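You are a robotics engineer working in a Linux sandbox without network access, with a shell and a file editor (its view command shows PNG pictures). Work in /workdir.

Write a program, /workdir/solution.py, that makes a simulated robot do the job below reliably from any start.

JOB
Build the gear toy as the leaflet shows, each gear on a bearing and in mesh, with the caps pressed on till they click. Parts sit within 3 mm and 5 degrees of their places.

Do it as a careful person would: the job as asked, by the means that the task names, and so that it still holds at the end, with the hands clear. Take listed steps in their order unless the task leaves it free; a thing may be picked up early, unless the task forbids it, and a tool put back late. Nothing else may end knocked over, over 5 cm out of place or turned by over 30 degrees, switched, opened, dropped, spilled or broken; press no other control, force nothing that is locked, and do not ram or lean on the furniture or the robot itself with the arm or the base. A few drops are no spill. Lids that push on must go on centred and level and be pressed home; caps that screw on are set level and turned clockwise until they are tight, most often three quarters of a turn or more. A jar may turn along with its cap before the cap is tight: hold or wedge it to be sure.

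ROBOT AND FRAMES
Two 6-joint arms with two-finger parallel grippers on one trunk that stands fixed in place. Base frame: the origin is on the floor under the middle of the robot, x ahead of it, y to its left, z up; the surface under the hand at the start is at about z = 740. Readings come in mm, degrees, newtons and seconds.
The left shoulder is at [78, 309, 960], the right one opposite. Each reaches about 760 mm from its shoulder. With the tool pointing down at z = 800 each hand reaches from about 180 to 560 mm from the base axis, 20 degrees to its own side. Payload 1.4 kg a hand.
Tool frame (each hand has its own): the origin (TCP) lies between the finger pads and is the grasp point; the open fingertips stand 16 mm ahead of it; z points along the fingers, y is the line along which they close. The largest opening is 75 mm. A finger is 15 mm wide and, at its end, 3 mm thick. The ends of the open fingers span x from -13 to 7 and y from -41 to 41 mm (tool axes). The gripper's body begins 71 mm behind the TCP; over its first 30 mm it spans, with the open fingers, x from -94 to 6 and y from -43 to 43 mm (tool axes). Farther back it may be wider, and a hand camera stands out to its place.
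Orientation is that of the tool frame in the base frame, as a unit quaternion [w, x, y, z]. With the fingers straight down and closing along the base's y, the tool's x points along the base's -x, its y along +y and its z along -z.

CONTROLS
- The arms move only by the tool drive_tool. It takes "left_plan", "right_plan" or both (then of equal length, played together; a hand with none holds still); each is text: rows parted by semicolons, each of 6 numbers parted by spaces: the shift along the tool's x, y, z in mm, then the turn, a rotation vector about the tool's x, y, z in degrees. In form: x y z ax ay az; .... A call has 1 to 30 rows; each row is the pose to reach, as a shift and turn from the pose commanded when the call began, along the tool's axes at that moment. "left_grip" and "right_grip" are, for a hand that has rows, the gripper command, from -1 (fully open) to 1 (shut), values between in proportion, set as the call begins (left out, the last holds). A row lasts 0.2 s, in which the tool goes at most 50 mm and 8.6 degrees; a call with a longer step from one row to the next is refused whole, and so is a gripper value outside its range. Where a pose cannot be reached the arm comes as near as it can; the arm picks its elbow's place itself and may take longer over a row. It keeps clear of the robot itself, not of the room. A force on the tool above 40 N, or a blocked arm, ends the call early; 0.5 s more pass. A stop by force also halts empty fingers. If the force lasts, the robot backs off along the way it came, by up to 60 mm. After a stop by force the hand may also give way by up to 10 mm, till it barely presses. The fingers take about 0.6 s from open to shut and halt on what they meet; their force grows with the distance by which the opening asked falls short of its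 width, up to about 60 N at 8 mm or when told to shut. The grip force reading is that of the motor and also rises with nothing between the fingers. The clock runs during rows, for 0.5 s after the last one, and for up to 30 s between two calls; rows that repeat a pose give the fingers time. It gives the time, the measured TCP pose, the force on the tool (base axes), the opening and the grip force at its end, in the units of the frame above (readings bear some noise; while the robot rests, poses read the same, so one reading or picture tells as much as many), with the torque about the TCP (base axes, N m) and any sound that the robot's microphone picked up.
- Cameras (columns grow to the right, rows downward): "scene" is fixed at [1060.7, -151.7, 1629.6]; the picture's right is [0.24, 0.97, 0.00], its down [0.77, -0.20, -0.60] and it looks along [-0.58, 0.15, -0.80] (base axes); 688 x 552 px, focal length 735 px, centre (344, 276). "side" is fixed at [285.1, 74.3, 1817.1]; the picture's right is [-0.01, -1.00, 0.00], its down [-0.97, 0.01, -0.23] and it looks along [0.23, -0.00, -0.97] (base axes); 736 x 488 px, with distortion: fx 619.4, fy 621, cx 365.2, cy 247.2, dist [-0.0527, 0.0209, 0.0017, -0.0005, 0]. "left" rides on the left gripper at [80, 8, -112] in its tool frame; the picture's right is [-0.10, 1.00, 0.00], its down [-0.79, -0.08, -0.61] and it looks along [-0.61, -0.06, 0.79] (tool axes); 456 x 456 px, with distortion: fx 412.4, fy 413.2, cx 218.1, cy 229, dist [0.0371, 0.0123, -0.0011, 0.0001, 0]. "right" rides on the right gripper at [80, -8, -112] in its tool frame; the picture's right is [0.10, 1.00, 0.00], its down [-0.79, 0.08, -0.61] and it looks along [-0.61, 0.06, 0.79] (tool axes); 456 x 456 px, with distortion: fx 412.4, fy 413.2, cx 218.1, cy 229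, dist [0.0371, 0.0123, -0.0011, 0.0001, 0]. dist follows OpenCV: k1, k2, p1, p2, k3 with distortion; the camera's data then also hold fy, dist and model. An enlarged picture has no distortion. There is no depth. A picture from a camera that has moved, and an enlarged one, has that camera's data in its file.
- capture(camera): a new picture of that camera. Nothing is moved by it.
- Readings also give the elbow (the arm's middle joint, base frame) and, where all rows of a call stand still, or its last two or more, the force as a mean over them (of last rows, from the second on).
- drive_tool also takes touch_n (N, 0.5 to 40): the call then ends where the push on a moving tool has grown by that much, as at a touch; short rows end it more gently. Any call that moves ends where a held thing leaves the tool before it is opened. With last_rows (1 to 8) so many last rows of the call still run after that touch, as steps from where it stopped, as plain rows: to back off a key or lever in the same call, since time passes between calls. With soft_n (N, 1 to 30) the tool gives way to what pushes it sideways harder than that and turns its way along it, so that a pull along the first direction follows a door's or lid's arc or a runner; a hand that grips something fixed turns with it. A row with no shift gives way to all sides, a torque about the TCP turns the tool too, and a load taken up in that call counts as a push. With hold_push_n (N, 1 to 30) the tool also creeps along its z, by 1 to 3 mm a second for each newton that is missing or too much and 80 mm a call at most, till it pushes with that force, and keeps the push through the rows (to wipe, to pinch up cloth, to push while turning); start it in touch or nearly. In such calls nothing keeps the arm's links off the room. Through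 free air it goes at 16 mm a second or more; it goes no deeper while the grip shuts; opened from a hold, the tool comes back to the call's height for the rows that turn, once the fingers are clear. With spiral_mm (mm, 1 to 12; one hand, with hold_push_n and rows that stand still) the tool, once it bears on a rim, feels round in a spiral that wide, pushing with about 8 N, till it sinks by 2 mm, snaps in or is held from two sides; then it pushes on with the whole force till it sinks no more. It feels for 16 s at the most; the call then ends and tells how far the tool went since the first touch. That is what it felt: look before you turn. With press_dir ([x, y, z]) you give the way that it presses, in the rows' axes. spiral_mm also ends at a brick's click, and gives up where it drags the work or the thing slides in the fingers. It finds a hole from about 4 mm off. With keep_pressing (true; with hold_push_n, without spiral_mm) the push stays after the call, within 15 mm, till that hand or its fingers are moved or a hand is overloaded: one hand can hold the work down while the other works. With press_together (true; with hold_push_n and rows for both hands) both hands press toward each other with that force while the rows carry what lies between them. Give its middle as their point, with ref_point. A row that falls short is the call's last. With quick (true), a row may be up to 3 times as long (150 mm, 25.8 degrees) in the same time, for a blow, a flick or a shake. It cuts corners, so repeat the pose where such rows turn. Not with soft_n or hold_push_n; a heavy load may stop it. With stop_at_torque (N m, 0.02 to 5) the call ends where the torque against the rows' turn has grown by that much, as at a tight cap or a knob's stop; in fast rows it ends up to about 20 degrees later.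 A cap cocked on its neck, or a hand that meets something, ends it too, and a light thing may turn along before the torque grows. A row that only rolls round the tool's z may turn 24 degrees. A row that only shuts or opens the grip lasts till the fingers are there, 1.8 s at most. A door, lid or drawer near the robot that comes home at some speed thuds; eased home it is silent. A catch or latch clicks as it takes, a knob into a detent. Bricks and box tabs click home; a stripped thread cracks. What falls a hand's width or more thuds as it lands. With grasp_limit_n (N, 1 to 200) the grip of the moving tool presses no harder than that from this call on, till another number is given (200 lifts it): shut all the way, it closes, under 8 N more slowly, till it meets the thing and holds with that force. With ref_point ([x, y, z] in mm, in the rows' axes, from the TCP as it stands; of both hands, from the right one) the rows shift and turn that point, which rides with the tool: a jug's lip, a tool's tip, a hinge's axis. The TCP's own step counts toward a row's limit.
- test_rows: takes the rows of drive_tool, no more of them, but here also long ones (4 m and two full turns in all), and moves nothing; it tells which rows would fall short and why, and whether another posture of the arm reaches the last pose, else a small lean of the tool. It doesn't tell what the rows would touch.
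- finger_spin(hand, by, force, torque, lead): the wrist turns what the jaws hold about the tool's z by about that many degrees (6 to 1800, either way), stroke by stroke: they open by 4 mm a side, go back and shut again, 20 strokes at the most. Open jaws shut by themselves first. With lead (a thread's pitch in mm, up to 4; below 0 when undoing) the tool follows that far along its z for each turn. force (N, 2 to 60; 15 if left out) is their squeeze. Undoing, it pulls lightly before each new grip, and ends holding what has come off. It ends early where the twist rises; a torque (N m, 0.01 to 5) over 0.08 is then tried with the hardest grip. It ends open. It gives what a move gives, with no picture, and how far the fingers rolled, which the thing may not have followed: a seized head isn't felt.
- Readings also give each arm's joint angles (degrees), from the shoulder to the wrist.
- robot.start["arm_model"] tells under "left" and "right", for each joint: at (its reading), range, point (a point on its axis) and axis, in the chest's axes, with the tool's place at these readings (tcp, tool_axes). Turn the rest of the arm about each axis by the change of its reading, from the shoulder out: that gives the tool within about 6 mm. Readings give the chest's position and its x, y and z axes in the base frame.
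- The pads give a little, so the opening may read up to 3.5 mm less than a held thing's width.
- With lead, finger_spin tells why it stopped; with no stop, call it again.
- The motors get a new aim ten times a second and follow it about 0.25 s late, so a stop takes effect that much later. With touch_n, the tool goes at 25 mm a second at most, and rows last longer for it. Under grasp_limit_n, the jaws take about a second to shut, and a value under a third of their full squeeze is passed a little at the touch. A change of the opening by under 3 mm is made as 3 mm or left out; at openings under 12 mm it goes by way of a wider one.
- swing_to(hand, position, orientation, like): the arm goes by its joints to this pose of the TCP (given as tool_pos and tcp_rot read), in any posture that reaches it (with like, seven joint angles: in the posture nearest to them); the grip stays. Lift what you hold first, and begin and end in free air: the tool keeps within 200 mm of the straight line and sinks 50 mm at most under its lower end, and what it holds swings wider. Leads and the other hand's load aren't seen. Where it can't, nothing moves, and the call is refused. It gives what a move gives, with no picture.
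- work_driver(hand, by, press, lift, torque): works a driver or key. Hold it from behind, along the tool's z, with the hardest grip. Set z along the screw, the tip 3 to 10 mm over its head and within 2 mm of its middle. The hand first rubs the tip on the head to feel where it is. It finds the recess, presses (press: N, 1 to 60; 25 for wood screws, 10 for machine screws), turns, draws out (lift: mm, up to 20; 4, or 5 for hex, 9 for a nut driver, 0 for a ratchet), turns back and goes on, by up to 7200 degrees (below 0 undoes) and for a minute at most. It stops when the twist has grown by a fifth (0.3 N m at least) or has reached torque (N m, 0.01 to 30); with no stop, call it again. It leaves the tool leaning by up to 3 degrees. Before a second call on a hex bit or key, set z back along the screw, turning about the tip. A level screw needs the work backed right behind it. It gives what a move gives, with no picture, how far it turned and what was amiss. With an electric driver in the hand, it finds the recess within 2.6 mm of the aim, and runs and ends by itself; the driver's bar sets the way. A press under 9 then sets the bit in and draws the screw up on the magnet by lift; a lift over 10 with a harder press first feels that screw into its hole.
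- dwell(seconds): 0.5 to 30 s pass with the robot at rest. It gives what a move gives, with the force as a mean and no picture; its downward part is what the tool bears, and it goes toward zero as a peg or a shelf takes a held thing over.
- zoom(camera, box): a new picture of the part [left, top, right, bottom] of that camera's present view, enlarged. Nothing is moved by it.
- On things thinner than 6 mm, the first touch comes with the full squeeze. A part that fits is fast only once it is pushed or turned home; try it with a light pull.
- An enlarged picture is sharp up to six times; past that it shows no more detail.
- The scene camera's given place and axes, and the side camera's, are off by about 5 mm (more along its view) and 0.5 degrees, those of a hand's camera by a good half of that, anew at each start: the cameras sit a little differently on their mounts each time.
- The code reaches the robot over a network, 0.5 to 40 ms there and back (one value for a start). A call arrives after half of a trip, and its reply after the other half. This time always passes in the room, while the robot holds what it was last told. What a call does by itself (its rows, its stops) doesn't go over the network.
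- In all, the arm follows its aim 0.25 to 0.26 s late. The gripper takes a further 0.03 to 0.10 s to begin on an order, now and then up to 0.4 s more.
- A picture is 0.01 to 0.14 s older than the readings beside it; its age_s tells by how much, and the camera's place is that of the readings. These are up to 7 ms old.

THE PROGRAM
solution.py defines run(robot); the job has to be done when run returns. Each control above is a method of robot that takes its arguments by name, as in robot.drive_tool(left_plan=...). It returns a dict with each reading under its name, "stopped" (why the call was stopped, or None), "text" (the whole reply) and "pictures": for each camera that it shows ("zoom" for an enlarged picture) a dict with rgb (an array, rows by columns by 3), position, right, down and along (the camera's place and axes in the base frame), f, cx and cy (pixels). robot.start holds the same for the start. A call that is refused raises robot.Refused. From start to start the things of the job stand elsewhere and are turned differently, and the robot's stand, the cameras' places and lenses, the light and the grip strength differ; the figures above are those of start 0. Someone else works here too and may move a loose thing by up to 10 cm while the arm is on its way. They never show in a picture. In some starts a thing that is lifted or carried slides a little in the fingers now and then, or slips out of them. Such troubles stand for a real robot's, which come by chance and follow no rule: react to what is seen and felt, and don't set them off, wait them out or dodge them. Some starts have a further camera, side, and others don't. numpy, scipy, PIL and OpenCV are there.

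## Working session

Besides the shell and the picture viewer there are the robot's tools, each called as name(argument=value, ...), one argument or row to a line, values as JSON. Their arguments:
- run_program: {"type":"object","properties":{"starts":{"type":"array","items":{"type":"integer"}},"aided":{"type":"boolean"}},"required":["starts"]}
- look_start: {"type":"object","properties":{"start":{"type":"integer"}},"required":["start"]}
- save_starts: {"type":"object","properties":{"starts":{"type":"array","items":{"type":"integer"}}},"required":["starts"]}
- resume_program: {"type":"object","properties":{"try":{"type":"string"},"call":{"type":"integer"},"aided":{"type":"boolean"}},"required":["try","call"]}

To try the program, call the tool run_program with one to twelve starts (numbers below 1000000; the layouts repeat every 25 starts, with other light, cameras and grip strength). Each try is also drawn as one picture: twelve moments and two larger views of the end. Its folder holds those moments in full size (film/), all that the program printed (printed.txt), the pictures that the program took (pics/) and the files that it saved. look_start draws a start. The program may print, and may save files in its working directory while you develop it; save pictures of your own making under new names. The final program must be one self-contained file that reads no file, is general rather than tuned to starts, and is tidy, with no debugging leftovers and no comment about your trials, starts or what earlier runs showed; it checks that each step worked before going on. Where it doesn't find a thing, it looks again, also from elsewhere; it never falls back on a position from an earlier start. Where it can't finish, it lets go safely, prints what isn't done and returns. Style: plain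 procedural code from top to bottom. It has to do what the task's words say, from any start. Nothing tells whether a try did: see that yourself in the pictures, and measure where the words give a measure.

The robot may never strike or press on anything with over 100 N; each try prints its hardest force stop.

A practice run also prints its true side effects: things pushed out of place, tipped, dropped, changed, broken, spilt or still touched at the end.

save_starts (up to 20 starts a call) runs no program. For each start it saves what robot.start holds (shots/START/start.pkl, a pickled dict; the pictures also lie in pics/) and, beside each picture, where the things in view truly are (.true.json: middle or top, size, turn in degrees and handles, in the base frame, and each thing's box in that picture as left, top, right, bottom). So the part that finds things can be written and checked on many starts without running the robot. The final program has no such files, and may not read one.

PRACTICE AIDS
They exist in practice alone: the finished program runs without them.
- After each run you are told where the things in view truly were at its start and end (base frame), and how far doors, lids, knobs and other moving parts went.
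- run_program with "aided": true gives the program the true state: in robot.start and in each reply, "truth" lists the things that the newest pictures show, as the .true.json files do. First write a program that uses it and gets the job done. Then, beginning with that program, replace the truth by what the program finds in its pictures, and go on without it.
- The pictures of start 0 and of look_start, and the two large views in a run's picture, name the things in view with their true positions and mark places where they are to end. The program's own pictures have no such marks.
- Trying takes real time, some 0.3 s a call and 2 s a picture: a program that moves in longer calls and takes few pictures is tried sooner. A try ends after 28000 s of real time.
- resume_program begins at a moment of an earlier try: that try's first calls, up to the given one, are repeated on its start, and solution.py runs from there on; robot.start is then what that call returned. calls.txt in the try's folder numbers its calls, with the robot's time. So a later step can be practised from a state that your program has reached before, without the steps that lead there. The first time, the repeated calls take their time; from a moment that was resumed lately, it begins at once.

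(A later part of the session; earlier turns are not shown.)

```bash
cd /workdir && cat src/e_*.py src/f_*.py
```

```text
# ---------------------------------------------------------------- moving the arms and taking pictures

DEAD_BAND = np.array([0.05, 0.22, 0.25, 0.35, 0.3, 0.3])


class Trouble(Exception):
    """A step did not work out."""


def camera_pose(picture):
    axes = np.array([picture["right"], picture["down"], picture["along"]], float).T
    return pose(picture["position"], Rotation.from_matrix(axes).as_matrix())


def listen(arm, reply):
    arm["clicked"] = arm.get("clicked") or "snap" in reply["text"] or "click" in reply["text"]
    return reply


def take_readings(arm, reply):
    hand = arm["hand"]
    arm["read"] = pose(reply[hand + "_tool_pos"], Rotation.from_quat(np.roll(reply[hand + "_tcp_rot"], -1)).as_matrix())
    arm["tool"] = truly(arm, arm["read"])
    arm["width"], arm["force"] = reply[hand + "_grip_width"], np.array(reply[hand + "_force"], float)
    return listen(arm, reply)


def set_up_arm(robot, hand):
    arm = arm_from_model(robot.start, hand)
    picture = robot.start["pictures"][hand]
    arm.update(robot=robot, side=np.sign(arm["foot"][1]), error=np.zeros(9), trim=np.zeros(3), held=None, shots=1, sightings=[], mishaps=[],
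               lens=dict(f=picture["f"], centre=np.array([picture["cx"], picture["cy"]]), size=np.array(picture["rgb"].shape[1::-1])))
    take_readings(arm, robot.start)
    arm["aim"] = arm["read"]
    arm["mount"] = arm["finger_mount"] = arm["given_mount"] = inv(arm["read"]) @ camera_pose(picture)
    return arm


def rest(arm, seconds=0.5):
    return take_readings(arm, arm["robot"].dwell(seconds=seconds))


def swing(arm, T):
    """A free move by the joints."""
    aim = as_read(arm, T)
    try:
        reply = arm["robot"].swing_to(hand=arm["hand"], position=aim[:3, 3].tolist(),
                                      orientation=np.roll(Rotation.from_matrix(aim[:3, :3]).as_quat(), 1).tolist())
    except arm["robot"].Refused as refusal:
        raise Trouble("the %s arm cannot swing there (%s)" % (arm["hand"], refusal))
    take_readings(arm, reply)
    arm["aim"] = arm["read"] if reply["stopped"] else aim
    if reply["stopped"]:
        raise Trouble("the %s arm was stopped: %s" % (arm["hand"], reply["stopped"]))
    rest(arm, 1.5)


def drive(arm, aims, speed, **options):
    """Sends the arm's aim along straight lines through the given poses (as read), at speed mm/s.

    It goes slower where the elbow is nearly straight, since quick bending there throws the readings off."""
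    rows, last = [], arm["aim"]
    for aim in aims:
        steps = offset(aim, last) * np.linspace(0, 1, 401)[:, None]
        q = bent(arm, inverse(arm, pose(last[:3, 3] + steps[:, :3], turn(steps[:, 3:]) @ last[:3, :3]))[0], 11)
        pace = max(norm(steps[1, :3]) / (0.2 * speed), norm(steps[1, 3:]) / np.clip(0.1 * speed, 2, 7), 1e-6)
        clock = np.cumsum(np.maximum(np.abs(np.diff(550 / q[:, 2])), pace))
        rows += list(q[1:][np.searchsorted(clock, np.linspace(0, clock[-1], int(np.ceil(clock[-1])) + 1)[1:])])
        last = aim
    rows = forward(arm, np.array(rows))
    for first in range(0, len(rows), 30):
        moves = inv(arm["aim"]) @ rows[first:first + 30]
        plan = ";".join(" ".join("%.3f" % v for v in row) for row in offset(moves, np.eye(4)))
        try:
            reply = take_readings(arm, arm["robot"].drive_tool(**{arm["hand"] + "_plan": plan}, **options))
        except arm["robot"].Refused as refusal:
            raise Trouble("the %s arm refuses the move (%s)" % (arm["hand"], refusal))
        if reply["stopped"] or "out of reach" in reply["text"]:
            arm["aim"] = arm["read"]
            break
        arm["aim"] = arm["aim"] @ moves[-1]
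    return reply


def aim_for(arm, T):
    """The aim with which the tool comes to rest at the true pose T, allowing for the joints' friction and sag."""
    q, now = inverse(arm, as_read(arm, T))[0], inverse(arm, arm["read"])[0]
    return shifted(forward(arm, q + DEAD_BAND * np.clip((q - now) / 0.25, -1, 1)), arm["trim"])


def move(arm, path, speed=120.0, within=12.0, **options):
    """Moves the tool through true poses in free air, and on toward the last till it is within so many mm."""
    *path, T = np.array(path, float).reshape(-1, 4, 4)
    for _ in range(4):
        reply = drive(arm, [shifted(as_read(arm, step), arm["trim"]) for step in path] + [aim_for(arm, T)], speed, **options)
        path, miss = [], (T - arm["tool"])[:3, 3]
        if reply["stopped"] or norm(miss) > 25:
            break
        if norm(miss * (1, 1, 0.6)) < within:
            return
        arm["trim"] = np.clip(arm["trim"] + miss * (0.7 if norm(miss) > 3 else 0.25), -15, 15)
    if reply["stopped"] or norm(miss) > max(within, 5):
        arm["trim"] = np.zeros(3)
        raise Trouble("the %s arm did not get where it was sent (%s)" % (arm["hand"], reply["stopped"] or "%.0f mm short" % norm(miss)))


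def grip_option(arm, width):
    return {arm["hand"] + "_grip": float(np.clip(1 - width / 37.5, -1, 1))}


def set_fingers(arm, width, **options):
    return drive(arm, [arm["aim"]], 50, **grip_option(arm, width), **options)


def place_view(arm, view):
    """Gives a picture its true camera pose, and the hand as something that blocks its sight."""
    view["tool"] = truly(arm, view["read"])
    view["T"], view["blockers"] = view["tool"] @ arm["mount"], [(hand_shape(view["width"]), view["tool"], 0.5)]
    return view


def picture(arm, middle=None, half=0.0):
    """The hand camera's whole view, or the part within half mm of the point middle, enlarged.

    The camera's given place is the freshest reading of the tool's pose; the offset between the two is kept as a running mean."""
    lens = arm["lens"]
    corners = np.r_[0, 0, lens["size"]]
    if middle is not None:
        camera = dict(lens, T=arm["tool"] @ arm["mount"])
        side = np.clip(half * lens["f"] / norm(middle - camera["T"][:3, 3]), lens["size"][0] / 12, lens["size"].min() / 2)
        uv = np.clip(project(camera, middle), side, lens["size"] - side)
        corners = np.r_[uv - side, uv + side]
    shot = listen(arm, arm["robot"].zoom(camera=arm["hand"], box=[int(v) for v in corners]))["pictures"]["zoom"]
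    arm["shots"] += 1
    change = np.clip(offset(inv(arm["read"]) @ camera_pose(shot), arm["given_mount"]), -1.5, 1.5)
    arm["given_mount"] = nudged(arm["given_mount"], change / min(arm["shots"], 20))
    view = place_view(arm, dict(rgb=np.ascontiguousarray(shot["rgb"]), f=float(shot["f"]), centre=np.array([shot["cx"], shot["cy"]]) - 0.5,
                                read=camera_pose(shot) @ inv(arm["given_mount"]), width=arm["width"], fields={}, blur=0.9))
    arm["read"], arm["tool"] = view["read"], view["tool"]
    return view


def parking(cell, arm):
    return pose(arm["foot"] * (1, 1, 0) + (200, arm["side"] * 130, cell["table"] + 250), facing(0, 0))


def take_over(cell, arm):
    """Sends the other arm out of the way."""
    other = cell["arms"]["left" if arm["hand"] == "right" else "right"]
    if norm(offset(other["tool"], parking(cell, other))[:3]) > 40:
        if "mat" in cell:
            travel(cell, other, parking(cell, other))
        else:
            swing(other, parking(cell, other))


# ---------------------------------------------------------------- finding the base and calibrating on it

GRID_ORIGIN, GRID_SIZE = np.array([120.0, -660.0]), (720, 1320)


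def top_down(view, z, scale):
    """The picture laid onto the level z (rows along x, columns along y, scale mm a cell), and where it is valid."""
    x, y = (GRID_ORIGIN[k] + np.arange(0, GRID_SIZE[k], scale) for k in (0, 1))
    P = np.stack(np.broadcast_arrays(x[:, None], y[None, :], z), -1)
    coarse = P[::4, ::4]
    valid = in_sight(view, coarse.reshape(-1, 3)).reshape(coarse.shape[:2]).astype(np.uint8)
    valid = cv2.erode(valid, np.ones((2, 2), np.uint8), anchor=(0, 0)).repeat(4, 0).repeat(4, 1)[:len(x), :len(y)]
    return lookup(view["rgb"], project(view, P)), valid > 0


def guess_base(view, z):
    """Poses at which the dark plate could lie in this picture."""
    image, valid = top_down(view, z + PLATE_TOP, 4)
    grey = image.max(2).astype(np.float32)
    dark = np.where(grey < 0.5 * np.percentile(grey[valid], 70), 1.0, -1.0).astype(np.float32) * valid
    found = []
    for yaw in range(0, 180, 6):
        outline = PLATE @ euler("Z", yaw)[:2, :2].T
        template = np.zeros((81, 81), np.float32)
        for grow, value in ((1.25, -1), (1.0, 1)):
            cv2.fillConvexPoly(template, np.int32(np.round(40 + outline[:, ::-1] * grow / 4)), value)
        fit = cv2.filter2D(dark, -1, template, borderType=cv2.BORDER_CONSTANT) - cv2.filter2D(np.maximum(-dark, 0), -1, np.abs(template), borderType=cv2.BORDER_CONSTANT)
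        _, score, _, (col, row) = cv2.minMaxLoc(fit)
        found.append((score, yaw, np.r_[GRID_ORIGIN + 4 * np.array([row, col]), z]))
    return [pose(p, euler("Z", yaw + flip)) for _, yaw, p in sorted(found, key=lambda f: -f[0])[:3] for flip in (0, 180)]


def fit_base_from_afar(view, guesses, reach, shape=BASE_SHAPE, others=()):
    return search(view, shape, guesses, reach, (25, 25, 25, 5, 5, 5), others, tries=6, widths=(16, 12, 10, 7, 5, 3, 2.5, 2))


def look_from(cell, arm, T):
    """A picture from the pose T, or None if the arm finds no way there."""
    take_over(cell, arm)
    try:
        swing(arm, T)
    except Trouble:
        return None
    return picture(arm)


def spot_base(cell, view):
    """The fit of the base where it is expected or else where a dark plate shows, or None."""
    for anywhere in (False, True)["base" not in cell:]:
        fit = fit_base_from_afar(view, guess_base(view, cell["table"] + MAT_THICKNESS) if anywhere else [cell["base"]], 30)
        if fit[1] > 0.5 and len(visible_edges(view, BASE_SHAPE, fit[0])) > 120:
            return fit
    return None


def find_base(cell):
    """Looks over the table with either hand till the base shows."""
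    for x, y in ((330, 60), (330, 200), (400, 40), (260, 100), (330, 340)):
        for arm in cell["arms"].values():
            view = look_from(cell, arm, pose((x, arm["side"] * y, cell["table"] + 260), facing(0, 5)))
            fit = view and spot_base(cell, view)
            if fit:
                cell["base"] = fit[0]
                return
    raise Trouble("the toy's base is not to be seen")


def fit_mount(arm, views):
    """Moves the camera on its mount till the fingers appear where the pictures show them."""
    rgb = np.mean([view["rgb"] for view in views], 0).astype(np.uint8)
    view = dict(views[0], rgb=rgb, T=arm["given_mount"], blockers=[], fields={})
    view.pop("coarse", None)
    T, score, _ = search(view, finger_outline(view["width"]), [np.eye(4)], 9, (10, 10, 10, 0.01, 0.01, 0.01))
    if score > 0.6:
        arm["finger_mount"] = shifted(arm["given_mount"], -T[:3, 3])
    return score > 0.6


def base_seen(arm, sighting):
    return truly(arm, sighting["read"]) @ arm["mount"] @ sighting["seen"]


def learn_from(cell, arm, view):
    """Adds a sighting of the base and finds the offsets of the joints with which all sightings put it at one level place."""
    fit = spot_base(cell, view)
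    if not fit:
        return
    spread = inv(fit[2]) + np.diag([1.0, 1.0, 1.0, 0.25, 0.25, 0.25]) ** 2
    arm["sightings"].append(dict(read=view["read"], seen=inv(view["T"]) @ fit[0], weight=np.linalg.cholesky(inv(spread)).T))
    arms, start = list(cell["arms"].values()), cell["base"]

    def unpack(x):
        for arm, values in zip(arms, x[4:].reshape(2, 12)):
            arm["error"], arm["mount"] = values[:9], pose(R=turn(values[9:])) @ arm["finger_mount"]
        return pose(start[:3, 3] + x[:3], euler("Z", heading(start[:3, 0]) + x[3]))

    def misses(x):
        base = unpack(x)
        rows = [sighting["weight"] @ offset(base_seen(arm, sighting), base) for arm in arms for sighting in arm["sightings"]]
        return np.r_[np.concatenate(rows), x[4:] / np.tile([1, 1.5, 2, 4, 4, 4, 15, 15, 15, 0.3, 0.3, 0.3], 2), (base[2, 3] - cell["table"] - MAT_THICKNESS) / 6]

    cell["base"] = unpack(least_squares(misses, np.r_[np.zeros(4), arms[0]["error"], np.zeros(3), arms[1]["error"], np.zeros(3)], loss="soft_l1").x)


def calibration_poses(cell, arm, count):
    """Poses that look at the base from safe heights, as unlike each other in the joints as can be."""
    target = apply(cell["base"], (0, 0, 30))
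    toward = heading(target - arm["foot"])
    yaw, pitch, roll, distance = (a.ravel() for a in np.meshgrid(toward + np.arange(-75, 76, 15), np.arange(-10, 46, 5), (-30, 0, 30), (280, 340, 400)))
    R = facing(yaw, pitch, roll)
    poses = pose(target - (R @ (arm["mount"] @ np.r_[0, -0.22, 0.97, 0])[:3]) * distance[:, None] - R @ arm["mount"][:3, 3], R)
    q, margin = inverse(arm, poses)[0], reach_margin(arm, poses)
    lowest = apply(poses, hand_points(75))[..., 2].min(1)
    good = (margin > 16) & (lowest > cell["table"] + 165) & (poses[:, 1, 3] * arm["side"] > -90) & (poses[:, 0, 3] > 260) & (poses[:, 0, 3] < 620)
    q, chosen = q[good], [inverse(arm, arm["tool"])[0]]
    for _ in range(min(count, len(q))):
        k = norm(q[:, None] - np.array(chosen), axis=2).min(1).argmax()
        chosen.append(q[k])
    tour = [chosen.pop(0)]
    while chosen:
        tour.append(chosen.pop(int(norm(np.array(chosen) - tour[-1], axis=1).argmin())))
    return forward(arm, np.array(tour))[1:]


def calibrate(cell, arm):
    """Learns how the hand's camera sits and how far the joints' readings are off."""
    views, mounted = [], False
    for T in calibration_poses(cell, arm, 8):
        view = look_from(cell, arm, T)
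        if view:
            views.append(view)
            mounted = fit_mount(arm, views)
            learn_from(cell, arm, view)
    if len(arm["sightings"]) < 4 or not mounted:
        raise Trouble("the %s hand's camera could not be calibrated" % arm["hand"])
```

```bash
cd /workdir && cat src/g_*.py
```

```text
# ---------------------------------------------------------------- finding the mat and the loose parts

LIKELY, SURE = 0.4, 0.55
HUES = np.array([357.0, 18.0, 46.0, 138.0, 220.0])


def cells(P, scale):
    """Grid cells (column, row) of points."""
    return np.int32(np.round((np.asarray(P)[..., :2] - GRID_ORIGIN)[..., ::-1] / scale))


def corners_of(size):
    return np.array([(1, 1), (-1, 1), (-1, -1), (1, -1)]) * size / 2


def find_mat(cell, views):
    """The outline of the grey mat on the warm table."""
    votes = 0
    for view in views:
        image, valid = top_down(view, cell["table"] + MAT_THICKNESS, 2)
        red, blue = image[..., 0] + 1.0, image[..., 2] + 1.0
        warmth = (red - blue) / (red + blue)
        valid &= image.max(2) > 70
        low, high = np.percentile(warmth[valid], (15, 85))
        votes = votes + valid * np.sign(low + 0.4 * (high - low) - warmth) * (high - low > 0.06)
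    votes, found = np.clip(votes, -1, 1).astype(np.float32), []
    for yaw in np.arange(-6, 6.1, 0.5):
        template = np.zeros((261, 441), np.float32)
        for grow, value in ((24, -1), (0, 1), (-24, 0.1)):
            outline = corners_of(MAT_SIZE + grow) @ euler("Z", yaw)[:2, :2].T
            cv2.fillConvexPoly(template, np.int32(np.round(16 * ((220, 130) + outline[:, ::-1] / 2))), value, shift=4)
        _, score, _, (col, row) = cv2.minMaxLoc(cv2.filter2D(votes, -1, template, borderType=cv2.BORDER_CONSTANT))
        found.append((score, yaw, row, col))
    _, yaw, row, col = max(found)
    cell["mat"] = pose(np.r_[GRID_ORIGIN + (2 * row, 2 * col), cell["table"] + MAT_THICKNESS], euler("Z", yaw))


def colour_classes(rgb, least=(0.5, 0.52, 0.52, 0.4, 0.5)):
    """For each pixel the number of the toy colour nearest in hue, or -1 where it is dark or has less than the least saturation."""
    hue, saturation, value = np.moveaxis(cv2.cvtColor(np.float32(rgb) / 255, cv2.COLOR_RGB2HSV), -1, 0)
    miss = np.abs(wrap(hue[..., None] - HUES))
    nearest = miss.argmin(-1)
    return np.where((saturation > np.take(least, nearest)) & (value > 0.15) & (miss.min(-1) < 30), nearest, -1)


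def over(T, size, P, slack=0.0):
    """Whether points are over the rectangle of this size that lies at T."""
    return (np.abs(apply(inv(T), P)[..., :2]) < size / 2 + slack).all(-1)


def floor_at(cell, P, z=None):
    """The height of the table, mat or plate under P. Near an edge it helps to know at what height z a thing was seen to rest."""
    floor = cell["table"]
    for T, size, step in ((cell["mat"], MAT_SIZE, MAT_THICKNESS), (cell["base"], PLATE_SIZE, PLATE_TOP)):
        floor = floor + step * over(T, size, P, 0 if z is None else 18 * np.clip((z - floor) / step, 0, 1) - 1)
    return floor


def toy_blockers(cell, grow, plate=True):
    shape = toy_shape(cell["fitted"])
    return [(shape if plate else dict(solids=shape["solids"]), cell["base"], grow)]


def blockers_near(cell, P):
    """The loose parts, the toy and the mat, where they could hide something at P."""
    found = [(dict(solids=other["bulk"]), other["T"], 0.5) for other in cell["loose"] if other["radius"] + 6 < norm((other["T"][:3, 3] - P)[:2]) < 130]
    if norm(cell["base"][:3, 3] - P) < 280:
        found += toy_blockers(cell, 1.0, plate=not over(cell["base"], PLATE_SIZE, P))
    if not over(cell["mat"], MAT_SIZE, P, -5):
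        found.append((MAT_SHAPE, cell["mat"], -1.0))
    return found


def roundness(image, radius):
    """For each cell: the share of a circle round it along which the image has an edge."""
    field = edge_field(dict(rgb=image, fields={}), 0.9)
    size = norm(field, axis=2, keepdims=True) + 1e-6
    field = field / size * squash(size)
    u, v = np.meshgrid(*[np.arange(-14.0, 15.0)] * 2)
    ring, angle = np.exp(-(np.hypot(u, v) - radius) ** 2), 2 * np.arctan2(v, u)
    return sum(cv2.filter2D(field[..., k], -1, np.float32(ring * wave(angle) / ring.sum())) for k, wave in enumerate((np.cos, np.sin)))


def spots(cell, view):
    """Places where something coloured or round shows, each with the kinds of part that it could be."""
    level = cell["table"] + 18
    image, valid = top_down(dict(view, blockers=view["blockers"] + toy_blockers(cell, 2.5, plate=cell["pegs"] is None)), level, 1)
    nearest = distance_transform_edt(~valid[::3, ::3], return_distances=False, return_indices=True)
    ground = cv2.medianBlur(image[::3, ::3][nearest[0], nearest[1]], 41).repeat(3, 0).repeat(3, 1)
    lab, ground = (cv2.cvtColor(np.float32(a) / 255, cv2.COLOR_RGB2Lab) for a in (cv2.blur(image, (3, 3)), ground))
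    classes, found = np.where(valid & (norm(lab - ground, axis=2) > 18), colour_classes(image), -1), []
    for k, colour in enumerate(COLOURS):
        mask = cv2.morphologyEx(np.uint8(classes == k), cv2.MORPH_CLOSE, np.ones((3, 3), np.uint8))
        _, _, stats, middles = cv2.connectedComponentsWithStats(cv2.morphologyEx(mask, cv2.MORPH_OPEN, np.ones((5, 5), np.uint8)))
        for area, (col, row) in zip(stats[1:, cv2.CC_STAT_AREA], middles[1:]):
            names = [colour + " gear"] * int(area > 1100) + [colour + " spacer"] * int(k > 0 and area < 1700) + ["bearing"] * int(k == 4 and area < 400)
            if names and 70 < area < 6000:
                found.append((area, row, col, names))
    score = np.maximum(roundness(image, 8.5), roundness(image, 10.5)) * valid
    for row, col in zip(*np.nonzero((score > 0.66) & (score == cv2.dilate(score, np.ones((21, 21), np.uint8))))):
        found.append((score[row, col], row, col, ["cap", "bearing"]))
    found = [(np.r_[GRID_ORIGIN + (row, col), level], names) for _, row, col, names in sorted(found, key=lambda f: -f[0])]
    return [(P, names) for P, names in found if apply(inv(cell["mat"]), P)[0] < MAT_SIZE[0] / 2 + 40]


def half_height(kind, axis):
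    """How far a part whose axis points this way reaches below its middle."""
    rise = np.abs(axis[..., 2])
    return kind["height"] / 2 * rise + kind["radius"] * np.sqrt(np.maximum(1 - rise ** 2, 0))


def peg_under(cell, kind, P, axis):
    """The bearings come on pegs, which hold them so many mm above the mat."""
    on_peg = cell["pegs"] is None or any(norm((P - peg)[:2]) < 16 for peg in cell["pegs"])
    return 8.0 * (kind["sort"] == "bearing" and abs(axis[2]) > 0.9 and on_peg)


def resting_height(cell, kind, P, R):
    """The height of the middle of a part that rests near P, turned by R. A tilted gear leans on an edge."""
    above = half_height(kind, R[:, 2]) + peg_under(cell, kind, P, R[:, 2])
    if kind["sort"] == "gear" and abs(R[2, 2]) < 0.996:
        return floor_at(cell, P + euler("Z", np.arange(0, 360, 45)) @ (30, 0, 0)).min() + above
    return floor_at(cell, P, P[2] - above) + above


def grounded(cell, view, kind, T):
    """T moved along the line of sight toward where the part would rest. In near or flat views its size tells more than that."""
    P, R, line = T[:3, 3], T[:3, :3], T[:3, 3] - view["T"][:3, 3]
    below = on_level(view, P, cell["table"] + MAT_THICKNESS / 2 + half_height(kind, R[:, 2]))
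    trust = (line[2] * norm(line) / 50000) ** 2
    share = trust / (1 + trust)
    return shifted(T, share * (on_level(view, P, resting_height(cell, kind, P + share * (below - P), R)) - P))


def settled(cell, kind, T):
    return pose((*T[:2, 3], resting_height(cell, kind, T[:3, 3], T[:3, :3])), T[:3, :3])


def likeness(view, kind, T, others):
    """How well the colours where the part would show, and round it, agree with its kind and its way up, 0 to 1."""
    def sample(radius, z, T=T):
        P = apply(T, euler("Z", np.arange(0, 360, 20)) @ (radius, 0, z))
        P = P[in_sight(view, P, others)]
        return lookup(view["rgb"], project(view, P)[None]).astype(float) if len(P) else np.zeros((1, 1, 3))

    to_eye = unit(view["T"][:3, 3] - T[:3, 3])
    end, end_shows = np.sign(to_eye @ T[:3, 2]) * kind["height"] / 2, abs(to_eye @ T[:3, 2])
    if kind["sort"] == "bearing":
        seal = sample(7.4, end)
        return (np.mean(seal[..., 2] > 1.25 * seal[..., 0] + 5) if end_shows > 0.35 else 0.8) * np.mean(colour_classes(sample(10, end)) < 0)
    if kind["sort"] == "cap":
        face = sample(5.8, end) if end_shows > 0.5 else np.hstack([sample(6.5, z) for z in (-4.5, -2, 3.5)])
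        pale = np.mean((face.min(2) > 0.72 * face.max(2)) & (face.max(2) > 0.4 * np.percentile(view["rgb"].max(2), 80)))
        in_hands_shade = norm(view["T"][:3, 3] - T[:3, 3]) < 230
        return max(pale ** 3, 0.8 * in_hands_shade) * (0.7 if end_shows > 0.7 and (sample(1.5, end).mean() < 0.8 * face.mean()) != (end < 0) else 1.0)
    rings = [(21, -5), (23, -9)] if kind["sort"] == "gear" else [(6, 0.75 * end), (6, 0), (6, -0.75 * end)]
    least = (0.2, 0.3, 0.3, 0.2, 0.3) if kind["sort"] == "gear" else (0.3, 0.5, 0.5, 0.25, 0.4)
    own = colour_classes(np.hstack([sample(*ring) for ring in rings]), least) == COLOURS.index(kind["colour"])
    around = sample(np.hypot(kind["radius"], kind["height"] / 2) + 4, 0, pose(T[:3, 3], turn_between(UP, to_eye)))
    return min(own.mean() / 0.6, 1.0) * min(1.2 - 1.5 * np.mean(colour_classes(around) == COLOURS.index(kind["colour"])), 1.0)


def turn_gear(view, kind, T, sigma, others):
    """Of the turns at which a gear's wheel looks the same, the one at which its pinion or handle fits too."""
    turns = T @ pose(R=euler("Z", np.arange(22 if kind["crank"] else 11) * WHEEL_PITCH))
    T = max(turns, key=lambda T: edge_score(view, T, visible_edges(view, kind["shape"], T, others)))
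    return refine([view], kind["shape"], T, T, sigma, others, (4, 3, 2.5, 2))


def fit_loose(cell, view, kind, P, others):
    """The best of the ways in which a part of this kind could rest near P: (merit, pose)."""
    ways = [([np.eye(3)], (10, 10, 4, 3, 3, 0.1))]
    if kind["sort"] == "gear":
        tilts = [np.eye(3)]
        if np.ptp(floor_at(cell, P + euler("Z", np.arange(0, 360, 45)) @ (45, 0, 0))):
            tilts += [cell["mat"][:3, :3] @ turn(v) for v in ((13, 0, 0), (-13, 0, 0), (0, 13, 0), (0, -13, 0))]
        ways = [(tilt @ euler("Z", np.arange(4) * WHEEL_PITCH / 4), (10, 10, 5, 6, 6, 6)) for tilt in tilts]
    elif kind["sort"] == "spacer" or (kind["sort"] == "bearing" and not peg_under(cell, kind, P, UP)):
        ways += [(euler("ZY", np.arange(0, 180, 12), 90), (10, 10, 4, 5, 5, 10))]
    elif kind["sort"] == "cap":
        ways += [([euler("X", 180)], ways[0][1]), (euler("ZY", np.arange(0, 360, 20), 90), (10, 10, 4, 5, 5, 10))]
    fits = []
    for turns, sigma in ways:
        shape = WHEEL_SHAPE if kind["sort"] == "gear" else kind["shape"]
        guesses = [grounded(cell, view, kind, pose(P, R)) for R in turns]
        T = grounded(cell, view, kind, search(view, shape, guesses, 10 + kind["radius"] / 2, sigma, others, 2 + len(turns) // 6)[0])
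        depths = [shifted(T, unit(T[:3, 3] - view["T"][:3, 3]) * farther) for farther in (0, -8, 8)]
        T, score, _ = max((refine([view], shape, T, T, sigma, others, (8, 5, 3, 2.5, 2)) for T in depths), key=lambda fit: fit[1])
        if kind["sort"] == "gear":
            T, score, _ = turn_gear(view, kind, T, sigma, others)
            score *= 1.2
        shown = len(visible_edges(view, shape, T, others)) / max(len(visible_edges(dict(view, blockers=[]), shape, T)), 1)
        merit, T = score * likeness(view, kind, T, others) * min(1.0, shown / 0.7), grounded(cell, view, kind, T)
        fits.append((merit / (1 + ((T - settled(cell, kind, T))[2, 3] / 11) ** 4), T))
    return max(fits, key=lambda fit: fit[0])


def identify(cell, view, P, names):
    others = blockers_near(cell, P)
    (merit, T), name = max(((fit_loose(cell, view, KINDS[name], P, others), name) for name in names), key=lambda fit: fit[0][0])
    return dict(KINDS[name], T=settled(cell, KINDS[name], T), merit=merit, moves=0, looks=0)


def take_stock(cell, arm):
    """Adds to the list of loose parts those that the hand's camera sees from where it is."""
    view = picture(arm)
    eye = view["T"][:3, 3]
    for P, names in spots(cell, view):
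        behind = (eye + 1.2 * (P - eye))[None]
        if any(hidden(dict(solids=part["bulk"]), part["T"], 3.0, behind, eye)[0] for part in cell["loose"] if part["merit"] > SURE):
            continue
        part = identify(cell, picture(arm, P, 50 if "gear" in names[0] else 38), P, names)
        rivals = [other for other in cell["loose"] if norm(other["T"][:3, 3] - part["T"][:3, 3]) < 22 or (part["colour"] and other["name"] == part["name"])]
        used = part["colour"] and any(other["name"] == part["name"] for other in cell["fitted"])
        doubted = any(norm((P - part["T"][:3, 3])[:2]) < 25 for P in cell["phantoms"])
        if not used and part["merit"] > max([SURE if doubted else LIKELY] + [other["merit"] for other in rivals]):
            cell["loose"] = [other for other in cell["loose"] if not any(other is rival for rival in rivals)] + [part]


def lookouts(cell, x, ys):
    """Arms and poses from which the camera looks over the table, starting at the given places."""
    found = []
    for y in ys:
        arm = cell["arms"]["left" if y > 0 else "right"]
        poses = pose((x, y, cell["table"] + 250), facing(0, np.arange(5, 40, 5)))
        found += [(arm, T) for T in poses[reach_margin(arm, poses) > 6][:1]]
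    return found


def missing(cell, merit=LIKELY):
    known = [part["name"] for part in cell["fitted"] + [part for part in cell["loose"] if part["merit"] > merit]]
    return [name for name, kind in KINDS.items() if known.count(name) < (1 if kind["colour"] else 5)]


def find_ground(cell):
    """Calibrates both hands and finds the table's height and the mat in their pictures."""
    for arm in cell["arms"].values():
        arm["sightings"], arm["error"] = [], np.zeros(9)
    find_base(cell)
    for arm in cell["arms"].values():
        calibrate(cell, arm)
    views = []
    for arm, T in lookouts(cell, 320, (40, 200, 400, -40, -200, -400)):
        view = look_from(cell, arm, T)
        if view:
            learn_from(cell, arm, view)
            views.append((arm, view))
    misses = [offset(base_seen(arm, sighting), cell["base"])[:3] for arm in cell["arms"].values() for sighting in arm["sightings"]]
    if np.sort(norm(misses, axis=1))[-2] > 12:
        raise Trouble("the base was moved while the hands looked at it")
    cell["table"] = cell["base"][2, 3] - MAT_THICKNESS
    find_mat(cell, [place_view(arm, view) for arm, view in views])


def survey(cell, near=None):
    """Looks over the table till all parts are known, first round the point near if one is given."""
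    places = lookouts(cell, 320, (-420, -250, -80, 80, 250, 420)) + lookouts(cell, 230, (335, 165, -165, -335))
    places += lookouts(cell, 400, (-500, -335, -165, -1, 165, 335, 500))
    if near is not None:
        places.sort(key=lambda place: norm(place[1][:2, 3] + (140, 0) - near[:2]))
    for count, (arm, T) in enumerate(places):
        if not missing(cell) if near is not None else count >= 6 and not missing(cell, SURE):
            break
        take_over(cell, arm)
        travel(cell, arm, T, 75.0)
        take_stock(cell, arm)
```

```bash
cd /workdir && cat src/h_*.py src/i_*.py
```

```text
# ---------------------------------------------------------------- choosing poses that are in reach and clear of things

MARGINS = (2.5, 7.0, 14.0)
TRUNK = ((185.0, 890.0), (135.0, 1040.0))
PAD = np.array([0.0, 0.0, 10.0])
FINGERTIPS = box((-6, 7), (-1, 1), (16,))
YAWS, PITCHES = (a.ravel() for a in np.meshgrid(np.arange(-150.0, 151.0, 7.5), np.arange(-40.0, 66.0, 2.5)))
ORIENTATIONS = facing(YAWS, PITCHES)


def height_maps(cell, without=None, toy=True):
    """The heights of all that stands on the table, once for each of the margins that are added round things."""
    pieces = [apply(cell["mat"], np.c_[corners_of(MAT_SIZE), np.zeros(4)])]
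    if toy:
        pieces += [apply(cell["base"], np.c_[PLATE, np.full(len(PLATE), COLLAR_TOP)])] + bulk_points(BASE_SHAPE["solids"], cell["base"])
        pieces += [piece for part in cell["fitted"] if part is not without for piece in bulk_points(part["bulk"], cell["base"] @ part["seat"])]
    pieces += [piece for part in cell["loose"] if part is not without for piece in bulk_points(part["bulk"], part["T"])]
    pegs = [P for P in cell["pegs"] or () if without is None or norm(P[:2] - without["T"][:2, 3]) > 16]
    pieces += [piece for P in pegs for piece in bulk_points([(0, 0, 6, -12, 5)], pose(P))]
    maps = np.full((len(MARGINS), *GRID_SIZE), cell["table"], np.float32)
    x, y = np.ogrid[:GRID_SIZE[0], :GRID_SIZE[1]]
    behind_mat = (x + GRID_ORIGIN[0] - cell["mat"][0, 3]) * cell["mat"][0, 0] + (y + GRID_ORIGIN[1] - cell["mat"][1, 3]) * cell["mat"][1, 0] - MAT_SIZE[0] / 2
    for heights, margin in zip(maps, MARGINS):
        for piece in sorted(pieces, key=lambda piece: piece[:, 2].max()):
            outline, top = cv2.convexHull(cells(piece, 1)), float(piece[:, 2].max())
            cv2.fillConvexPoly(heights, outline, top)
            cv2.polylines(heights, [outline], True, top, int(2 * margin))
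        np.maximum(heights, cell["table"] + 1.7 * (behind_mat - 40 + 2 * margin), out=heights, casting="unsafe")
        for edge, top in TRUNK:
            heights[:int(edge + margin - GRID_ORIGIN[0])] = top
    return maps


def clearance(maps, poses, points, wobble=0.03):
    """For each map and each pose, how far the lowest of the points stays above the map."""
    P = apply(poses, points)
    col, row = np.moveaxis(np.clip(cells(P, 1), 0, np.array(GRID_SIZE[::-1]) - 1), -1, 0)
    return (P[..., 2] - wobble * np.maximum(norm(points - PAD, axis=1) - 25, 0) - maps[:, row, col]).min(-1)


def rate(arm, maps, poses, width, rise=50.0, spare=0.0):
    """What speaks against each tool pose: little reach to spare, a twisted wrist, an earlier mishap, things near the hand."""
    margin = np.minimum(reach_margin(arm, poses), reach_margin(arm, shifted(poses, rise * UP)))
    q = inverse(arm, poses)[0]
    cost = np.where(margin > 3 + spare, 25 / np.maximum(margin, 3) + (q[:, 4] / 45) ** 2 + (q[:, 5] / 90) ** 2 + ((q[:, 1:4].sum(1) - 80) / 30) ** 2, np.inf)
    for T in arm["mishaps"]:
        cost += 4 * (norm(offset(poses, T) * (0.4, 0.4, 0, 1, 1, 1), axis=1) < 15)
    near = np.argsort(cost)[:min(400 if spare >= 0 else 5000, np.isfinite(cost).sum())]
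    gaps, total = clearance(maps, poses[near], hand_points(width), 0.03 + 0.008 * spare), np.full(len(poses), np.inf)
    total[near] = cost[near] + np.where(gaps[0] < 0.3, np.inf, 4.0 * (gaps[1] < 0) + 1.0 * (gaps[2] < 0))
    return total


def tip_drop(R):
    """How far the fingertips reach below the pads' middle."""
    return -((FINGERTIPS - PAD) @ np.swapaxes(R, -1, -2))[..., 2].min(-1)


def attitude(T):
    """0 for a part that stands upright, 90 for one that lies, 180 for one that is upside down."""
    return 90 * int(np.round(lean(T) / 90))


def grasps(cell, part):
    """Tool poses that take the part, with the opening to come in with and a cost for each."""
    centre, axis = part["T"][:3, 3], part["T"][:3, 2]
    floor = centre[2] - half_height(part, axis) - peg_under(cell, part, centre, axis)
    if attitude(part["T"]) == 90:
        skew = np.abs(wrap(YAWS - heading(axis), 180))
        for chosen, width, cost in ((skew < 26, part["grip"], (skew / 12) ** 2), (skew > 74, part["height"], 6 + ((90 - skew) / 7) ** 2)):
            R = ORIENTATIONS[chosen]
            yield pose(centre + UP * np.maximum(floor + 2 + tip_drop(R) - centre[2], 0)[:, None] - R @ PAD, R), width, cost[chosen]
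    else:
        up = axis * np.sign(axis[2])
        tilt = turn_between(UP, up) if abs(axis[2]) < 0.997 else np.eye(3)
        chosen = PITCHES % 5 == 0
        R = ORIENTATIONS[chosen]
        rise = max(part["height"] / 2 - part["depth"], floor + 2 - centre[2]) + tip_drop(R)
        poses, cost = pose(centre + up * rise[:, None] - tilt @ R @ PAD, tilt @ R), np.zeros(len(R))
        if part["sort"] == "gear":
            spin = YAWS[chosen] - heading(tilt.T @ part["T"][:3, 0])
            cost = np.where(np.abs(wrap(spin, 180)) < 35, np.abs(wrap(spin, 180)) / 35, np.inf) if part["crank"] else (wrap(spin, PINION_PITCH) / 6) ** 2
        yield poses, part["grip"], cost


def in_hand(part, tool, width):
    """The pose in the tool frame that the part takes when the fingers shut on it."""
    G = inv(tool) @ part["T"]
    axis = unit(G[:3, 2] * ((1, 0, 1) if width == part["grip"] else (0, 1, 0)))
    return pose(G[:3, 3] * (1, 0, 1), turn_between(G[:3, 2], axis) @ G[:3, :3])


def upright_ways(part):
    return (0, 180) if part["sort"] in ("spacer", "bearing") else (0,)


def tip_height(T):
    return T[..., 2, 3] + T[..., 2, :3] @ PAD - tip_drop(T[..., :3, :3])


def lift_off_plate(cell, T):
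    """How much higher than T the tool has to stay to keep its fingers off the toy's plate."""
    return np.maximum(cell["base"][2, 3] + COLLAR_TOP + 1.5 - tip_height(T), 0)


def axle_settings(cell, part, G, seat):
    """Tool poses that hold the part, gripped as G says, on its seat; with a cost for each."""
    target = cell["base"] @ seat
    spins = np.arange(22) * WHEEL_PITCH if part["sort"] == "gear" else np.arange(0, 360, 7.5)
    poses = np.concatenate([target @ pose(R=euler("ZY", spins, way)) @ inv(G) for way in upright_ways(part)])
    lift = lift_off_plate(cell, poses)
    return shifted(poses, lift[:, None] * UP), lift / 3 + ((170 - lean(poses)) / 15) ** 2


def free_spots(cell, maps, arm, part):
    """Level places with room round them, in easy reach of the arm and as near to the toy as can be."""
    P = np.array([(x, y, 0.0) for x in range(320, 521, 20) for y in range(-400, 401, 20)])
    P[:, 2] = floor_at(cell, P)
    ring = np.concatenate([euler("Z", np.arange(0, 360, 20)) @ (r, 0, 0) for r in np.linspace(0, part["radius"] + 30, 5)])
    col, row = np.moveaxis(cells(P[:, None] + ring, 1), -1, 0)
    level = np.abs(maps[1, row, col] - P[:, 2:]).max(1) < 1
    radius = norm((P - arm["foot"])[:, :2], axis=1)
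    P = P[level & (radius < 520) & (P[:, 1] * arm["side"] > -60)]
    chosen = []
    for spot in sorted(P, key=lambda spot: abs(spot[1] - cell["base"][1, 3])):
        if all(norm(spot - other) > 55 for other in chosen):
            chosen.append(spot)
    return np.array(chosen).reshape(-1, 3)


def table_settings(cell, maps, arm, part, G, ways):
    """Tool poses that set the part, gripped as G says, down on a free spot in one of the given attitudes."""
    axes = ORIENTATIONS @ G[:3, 2]
    tilt = np.min([np.abs(np.degrees(np.arccos(np.clip(axes[:, 2], -1, 1))) - way) for way in ways], 0)
    chosen = (tilt < 11) & (YAWS % 15 == 0) & ((tilt < 1.3) | (PITCHES % 5 == 0))
    R, axes, tilt = ORIENTATIONS[chosen], axes[chosen], tilt[chosen]
    middle = UP * (half_height(part, axes) + 0.5)[:, None]
    lift = np.maximum(1.5 - (middle + R @ (PAD - G[:3, 3]))[:, 2] + tip_drop(R), 0)
    spots = free_spots(cell, maps, arm, part)[:, None]
    poses = pose(spots + middle + lift[:, None] * UP - R @ G[:3, 3], R).reshape(-1, 4, 4)
    cost = ((tilt / 4) ** 2 + lift / 2 + np.abs(spots[..., 1] - cell["base"][1, 3]) / 200).ravel()
    if ways == (90,):
        landed = poses @ G
        flips = [pose(landed[:, :3, 3] - R @ PAD + 4 * UP, R) for yaw in (heading(landed[:, :3, 2]) + way for way in upright_ways(part))
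                 for R in (facing(yaw, -30), facing(yaw + 180, 47))]
        cost += np.where(np.max([reach_margin(arm, flip) for flip in flips], 0) > 8, 0, np.inf)
    return poses, cost


def best_setting(cell, maps, arm, part, G, width, goal, spare=0.0):
    """The best tool pose for letting the part go, and its cost. The goal is a seat on the toy or attitudes on the table."""
    poses, cost = table_settings(cell, maps, arm, part, G, goal) if isinstance(goal, tuple) else axle_settings(cell, part, G, goal)
    poses, cost = poses[np.isfinite(cost)], cost[np.isfinite(cost)]
    if not len(poses):
        return None, np.inf
    rise = 30.0 if isinstance(goal, tuple) else 65.0 + part["height"] * (part["sort"] == "spacer")
    cost = cost + rate(arm, maps, poses, width + 8, rise, spare)
    return poses[cost.argmin()], cost.min()


def best_move(cell, maps, part, goal, spare):
    """(cost, arm, grasp, width) of the best way to bring the part to the goal with one grip.

    With less than nothing to spare, grasps that are shallow or off the middle count too."""
    best = (np.inf, None, None, None)
    for arm in cell["arms"].values():
        for poses, width, cost in grasps(cell, part):
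            poses, cost = poses[np.isfinite(cost)], cost[np.isfinite(cost)]
            if spare < 0:
                ahead, higher = unit(np.cross(poses[:, :3, 1], UP)), min(part["height"], 2 * part["radius"]) / 5 * UP
                poses = np.concatenate([shifted(poses, d + z) for d in (0 * ahead, -4 * ahead, 4 * ahead) for z in (0, higher)])
                cost = np.add.outer((0, 1, 2, 3, 2, 3), cost).ravel()
            cost, tried = cost + rate(arm, maps, poses, opening(part, width), spare=spare), []
            for k in np.argsort(cost):
                G = in_hand(part, poses[k], width)
                if cost[k] >= best[0]:
                    break
                if all(G[:3, 2] @ axis < 0.9995 for axis in tried):
                    tried.append(G[:3, 2])
                    total = cost[k] + best_setting(cell, maps, arm, part, G, width, goal, spare + 4)[1]
                    best = min(best, (total, arm, poses[k], width), key=lambda plan: plan[0])
    return best


def opening(part, width):
    return width + (20 if attitude(part["T"]) == 90 else 12)


def plan_move(cell, part, seat, spare=0.0):
    """(part, arm, grasp, width, goal) of the next move for a part, or None if it is out of reach.

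    It goes onto the seat if one grip will do, else to a better place or attitude on the table."""
    maps, now = height_maps(cell, part), attitude(part["T"])
    if now in upright_ways(part):
        goals = [(seat, 0), (upright_ways(part), (4, 16, np.inf)[min(part["moves"], 2)])]
    elif now == 90:
        goals = [(seat, 0), (upright_ways(part), 2), ((90,), 30)]
    else:
        goals = [((90,), 0), ((180,), 30)]
    best = (np.inf,)
    for goal, extra in goals:
        if goal is not None and best[0] > extra:
            cost, *plan = best_move(cell, maps, part, goal, spare)
            best = min(best, (cost + extra, part, *plan, goal), key=lambda plan: plan[0])
    return best[1:] or None


def choose_move(cell, parts, seat):
    """A move with one of the parts or, if all are hemmed in, with a neighbour that stands in the hand's way."""
    for spare in (0.0, -2.0):
        for part in parts:
            plan = plan_move(cell, part, seat, spare)
            if plan:
                return plan
        places = np.array([parts[0]["T"], cell["base"] @ seat])[:, :2, 3]
        distances = [norm(other["T"][:2, 3] - places, axis=1).min() for other in cell["loose"]]
        near = [cell["loose"][k] for k in np.argsort(distances) if 0 < distances[k] < 190]
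        for count, other in enumerate(near, 1):
            cleared = dict(cell, loose=[part for part in cell["loose"] if not any(part is gone for gone in near[:count])])
            plan = plan_move(cleared, parts[0], seat, spare) and plan_move(cell, other, None, spare)
            if plan:
                return plan
    return None


def travel(cell, arm, T, width=None):
    """Lifts the hand, crosses over and comes down at T; the fingers take the given opening on the way.

    A part is carried as low as is safe. An empty hand stays above the toy's height, wherever that may have got to."""
    maps, points = height_maps(cell)[2:], hand_points(max(arm["width"], width or 0))
    ends = np.array([arm["tool"], T])
    if arm["held"]:
        points = np.concatenate([points, *bulk_points(arm["held"]["bulk"], arm["held"]["G"])])
    elif norm((ends[1] - ends[0])[:2, 3]) > 60:
        maps = np.maximum(maps, cell["base"][2, 3] + AXLES[-1, 2] - 8)
    for level in np.arange(ends[:, 2, 3].min(), cell["table"] + 290, 12):
        q = inverse(arm, as_read(arm, shifted(ends, np.maximum(level - ends[:, 2, 3:], 0) * UP)))[0]
        aims = forward(arm, np.linspace(*bent(arm, q, 20), 81))
        if clearance(maps, truly(arm, aims), points).min() > 20:
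            break
    steps = offset(aims[1:], aims[:-1])
    rows = np.cumsum(np.maximum(norm(steps[:, :3], axis=1) / 32, norm(steps[:, 3:], axis=1) / 6))
    if norm(offset(aims[0], arm["read"])[:3]) > 4:
        move(arm, truly(arm, aims[0]), 100)
    crossing = aims[1:][np.r_[np.diff(rows // 1) > 0, True]]
    move(arm, truly(arm, crossing), 220, **(grip_option(arm, width) if width else {}))
    if norm(offset(arm["tool"], T)[:3]) > 4:
        move(arm, T, 100, 6.0)


# ---------------------------------------------------------------- taking parts and setting them down

def forget(cell, part):
    cell["loose"] = [other for other in cell["loose"] if other is not part]


def close_up(arm, part, T, margin=14.0):
    return picture(arm, T[:3, 3], np.hypot(part["radius"], part["height"] / 2) + margin)


def held_pose(arm):
    return arm["tool"] @ arm["held"]["G"]


def held_blockers(arm):
    return [(dict(solids=arm["held"]["bulk"]), held_pose(arm), 1.5)] if arm["held"] else []


def see_held(arm):
    """Looks how the held part sits between the fingers, where it may have slid or tilted. Returns the picture."""
    part = arm["held"]
    view = close_up(arm, part, held_pose(arm))
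    local = dict(view, T=arm["mount"], blockers=[(hand_shape(view["width"]), np.eye(4), 0.5)])
    G, shape, sigma = part["G"], part["shape"], (2.5, 1.5, 2.5, 3, 4, 3)
    spun = G @ pose(R=euler("Z", np.arange(-8, 9, 4) if part["sort"] == "gear" else np.zeros(1)))
    depths = [shifted(G, farther * unit(G[:3, 3] - arm["mount"][:3, 3])) for farther in (0, -3, 3)]
    fits = [refine([local], shape, T, T, sigma, widths=(7, 5, 3, 2.5, 2)) for T in depths] + [search(local, shape, spun, 8, sigma)]
    if max(fit[1] for fit in fits) < 0.55:
        tilted = [nudged(T, (0, 0, 0, 0, tilt, 0)) for T in spun for tilt in range(-45, 46, 10)]
        fits.append(search(local, shape, tilted, 12, sigma, tries=6))
    G, score, _ = max(fits, key=lambda fit: fit[1])
    if part["sort"] == "gear":
        G, score, _ = turn_gear(local, part, G, sigma, ())
    if score < 0.33 or arm["width"] < part["width"] - 4:
        raise Trouble("the %s is not seen in the hand" % part["name"])
    part["G"] = G
    return view


def shut_on(arm, part, T, width):
    """Closes the fingers on the part at T, gently first so that it centres itself. False if they hold something else."""
    G = in_hand(dict(part, T=T), arm["tool"], width)
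    set_fingers(arm, 0, grasp_limit_n=22)
    if not width - 5 < arm["width"] < width + 2.5:
        return False
    set_fingers(arm, 0, grasp_limit_n=200)
    arm["held"], part["G"], part["width"] = part, G, arm["width"]
    return True


def let_go(arm, width, rise):
    set_fingers(arm, width)
    arm["held"] = None
    move(arm, shifted(arm["tool"], rise * UP), 70)


def pick(cell, arm, part, grasp, width):
    """Takes the part. False if it turns out to lie elsewhere or otherwise, so that the plan has to be made anew.

    Looks from different sides never quite agree, so each further look at a part is allowed to differ more."""
    planned, P = part["T"], part["T"][:3, 3]
    take_over(cell, arm)
    to_top = P[2] + half_height(part, planned[:3, 2]) - tip_height(grasp)
    travel(cell, arm, shifted(grasp, (to_top + 14) * UP), opening(part, width))
    merit, T = fit_loose(cell, close_up(arm, part, planned, 22), part, P, blockers_near(cell, P))
    if merit < LIKELY - 0.15 * bool(part["colour"]):
        forget(cell, part)
        cell["phantoms"].append(P)
        raise Trouble("the %s is not where it was" % part["name"])
    part.update(T=settled(cell, part, T), merit=max(merit, part["merit"]), looks=part["looks"] + 1)
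    alike = (T[:3, :3] * planned[:3, :3]).sum(0)
    turned = (abs(alike[2]) if len(upright_ways(part)) > 1 else alike[2]) < 1 - 0.01 * part["looks"]
    if turned or (part.get("crank") and alike[0] < 0.97) or norm((T[:3, 3] - P)[:2]) > 5 + 4 * part["looks"]:
        return False
    grasp = shifted(grasp, T[:3, 3] - P)
    move(arm, shifted(grasp, (to_top + 5) * UP), 40, 3.0)
    move(arm, grasp, 40, 1.6)
    forget(cell, part)
    if not shut_on(arm, part, T, width):
        let_go(arm, opening(part, width), 45)
        raise Trouble("the fingers missed the %s" % part["name"])
    move(arm, shifted(arm["tool"], 25 * UP), 50)
    see_held(arm)
    return True


def set_down(cell, arm, ways):
    """Sets the held part down on a free spot, if possible in one of the given attitudes, and looks how it came to rest."""
    part, maps = arm["held"], height_maps(cell)
    T, cost = best_setting(cell, maps, arm, part, part["G"], part["width"], ways)
    if cost == np.inf and part["sort"] != "gear":
        T, cost = best_setting(cell, maps, arm, part, part["G"], part["width"], (0, 90, 180))
    if cost == np.inf:
        raise Trouble("there is no place for the %s" % part["name"])
    travel(cell, arm, shifted(T, 15 * UP))
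    move(arm, T, 30, 2.5)
    T = held_pose(arm)
    let_go(arm, part["width"] + 14, 30)
    found = identify(cell, close_up(arm, part, T, 25), T[:3, 3], [part["name"]])
    if found["merit"] > LIKELY:
        cell["loose"].append(dict(found, moves=part["moves"] + 1 if attitude(found["T"]) == attitude(part["T"]) else 1))
    else:
        survey(cell, T[:3, 3])
```

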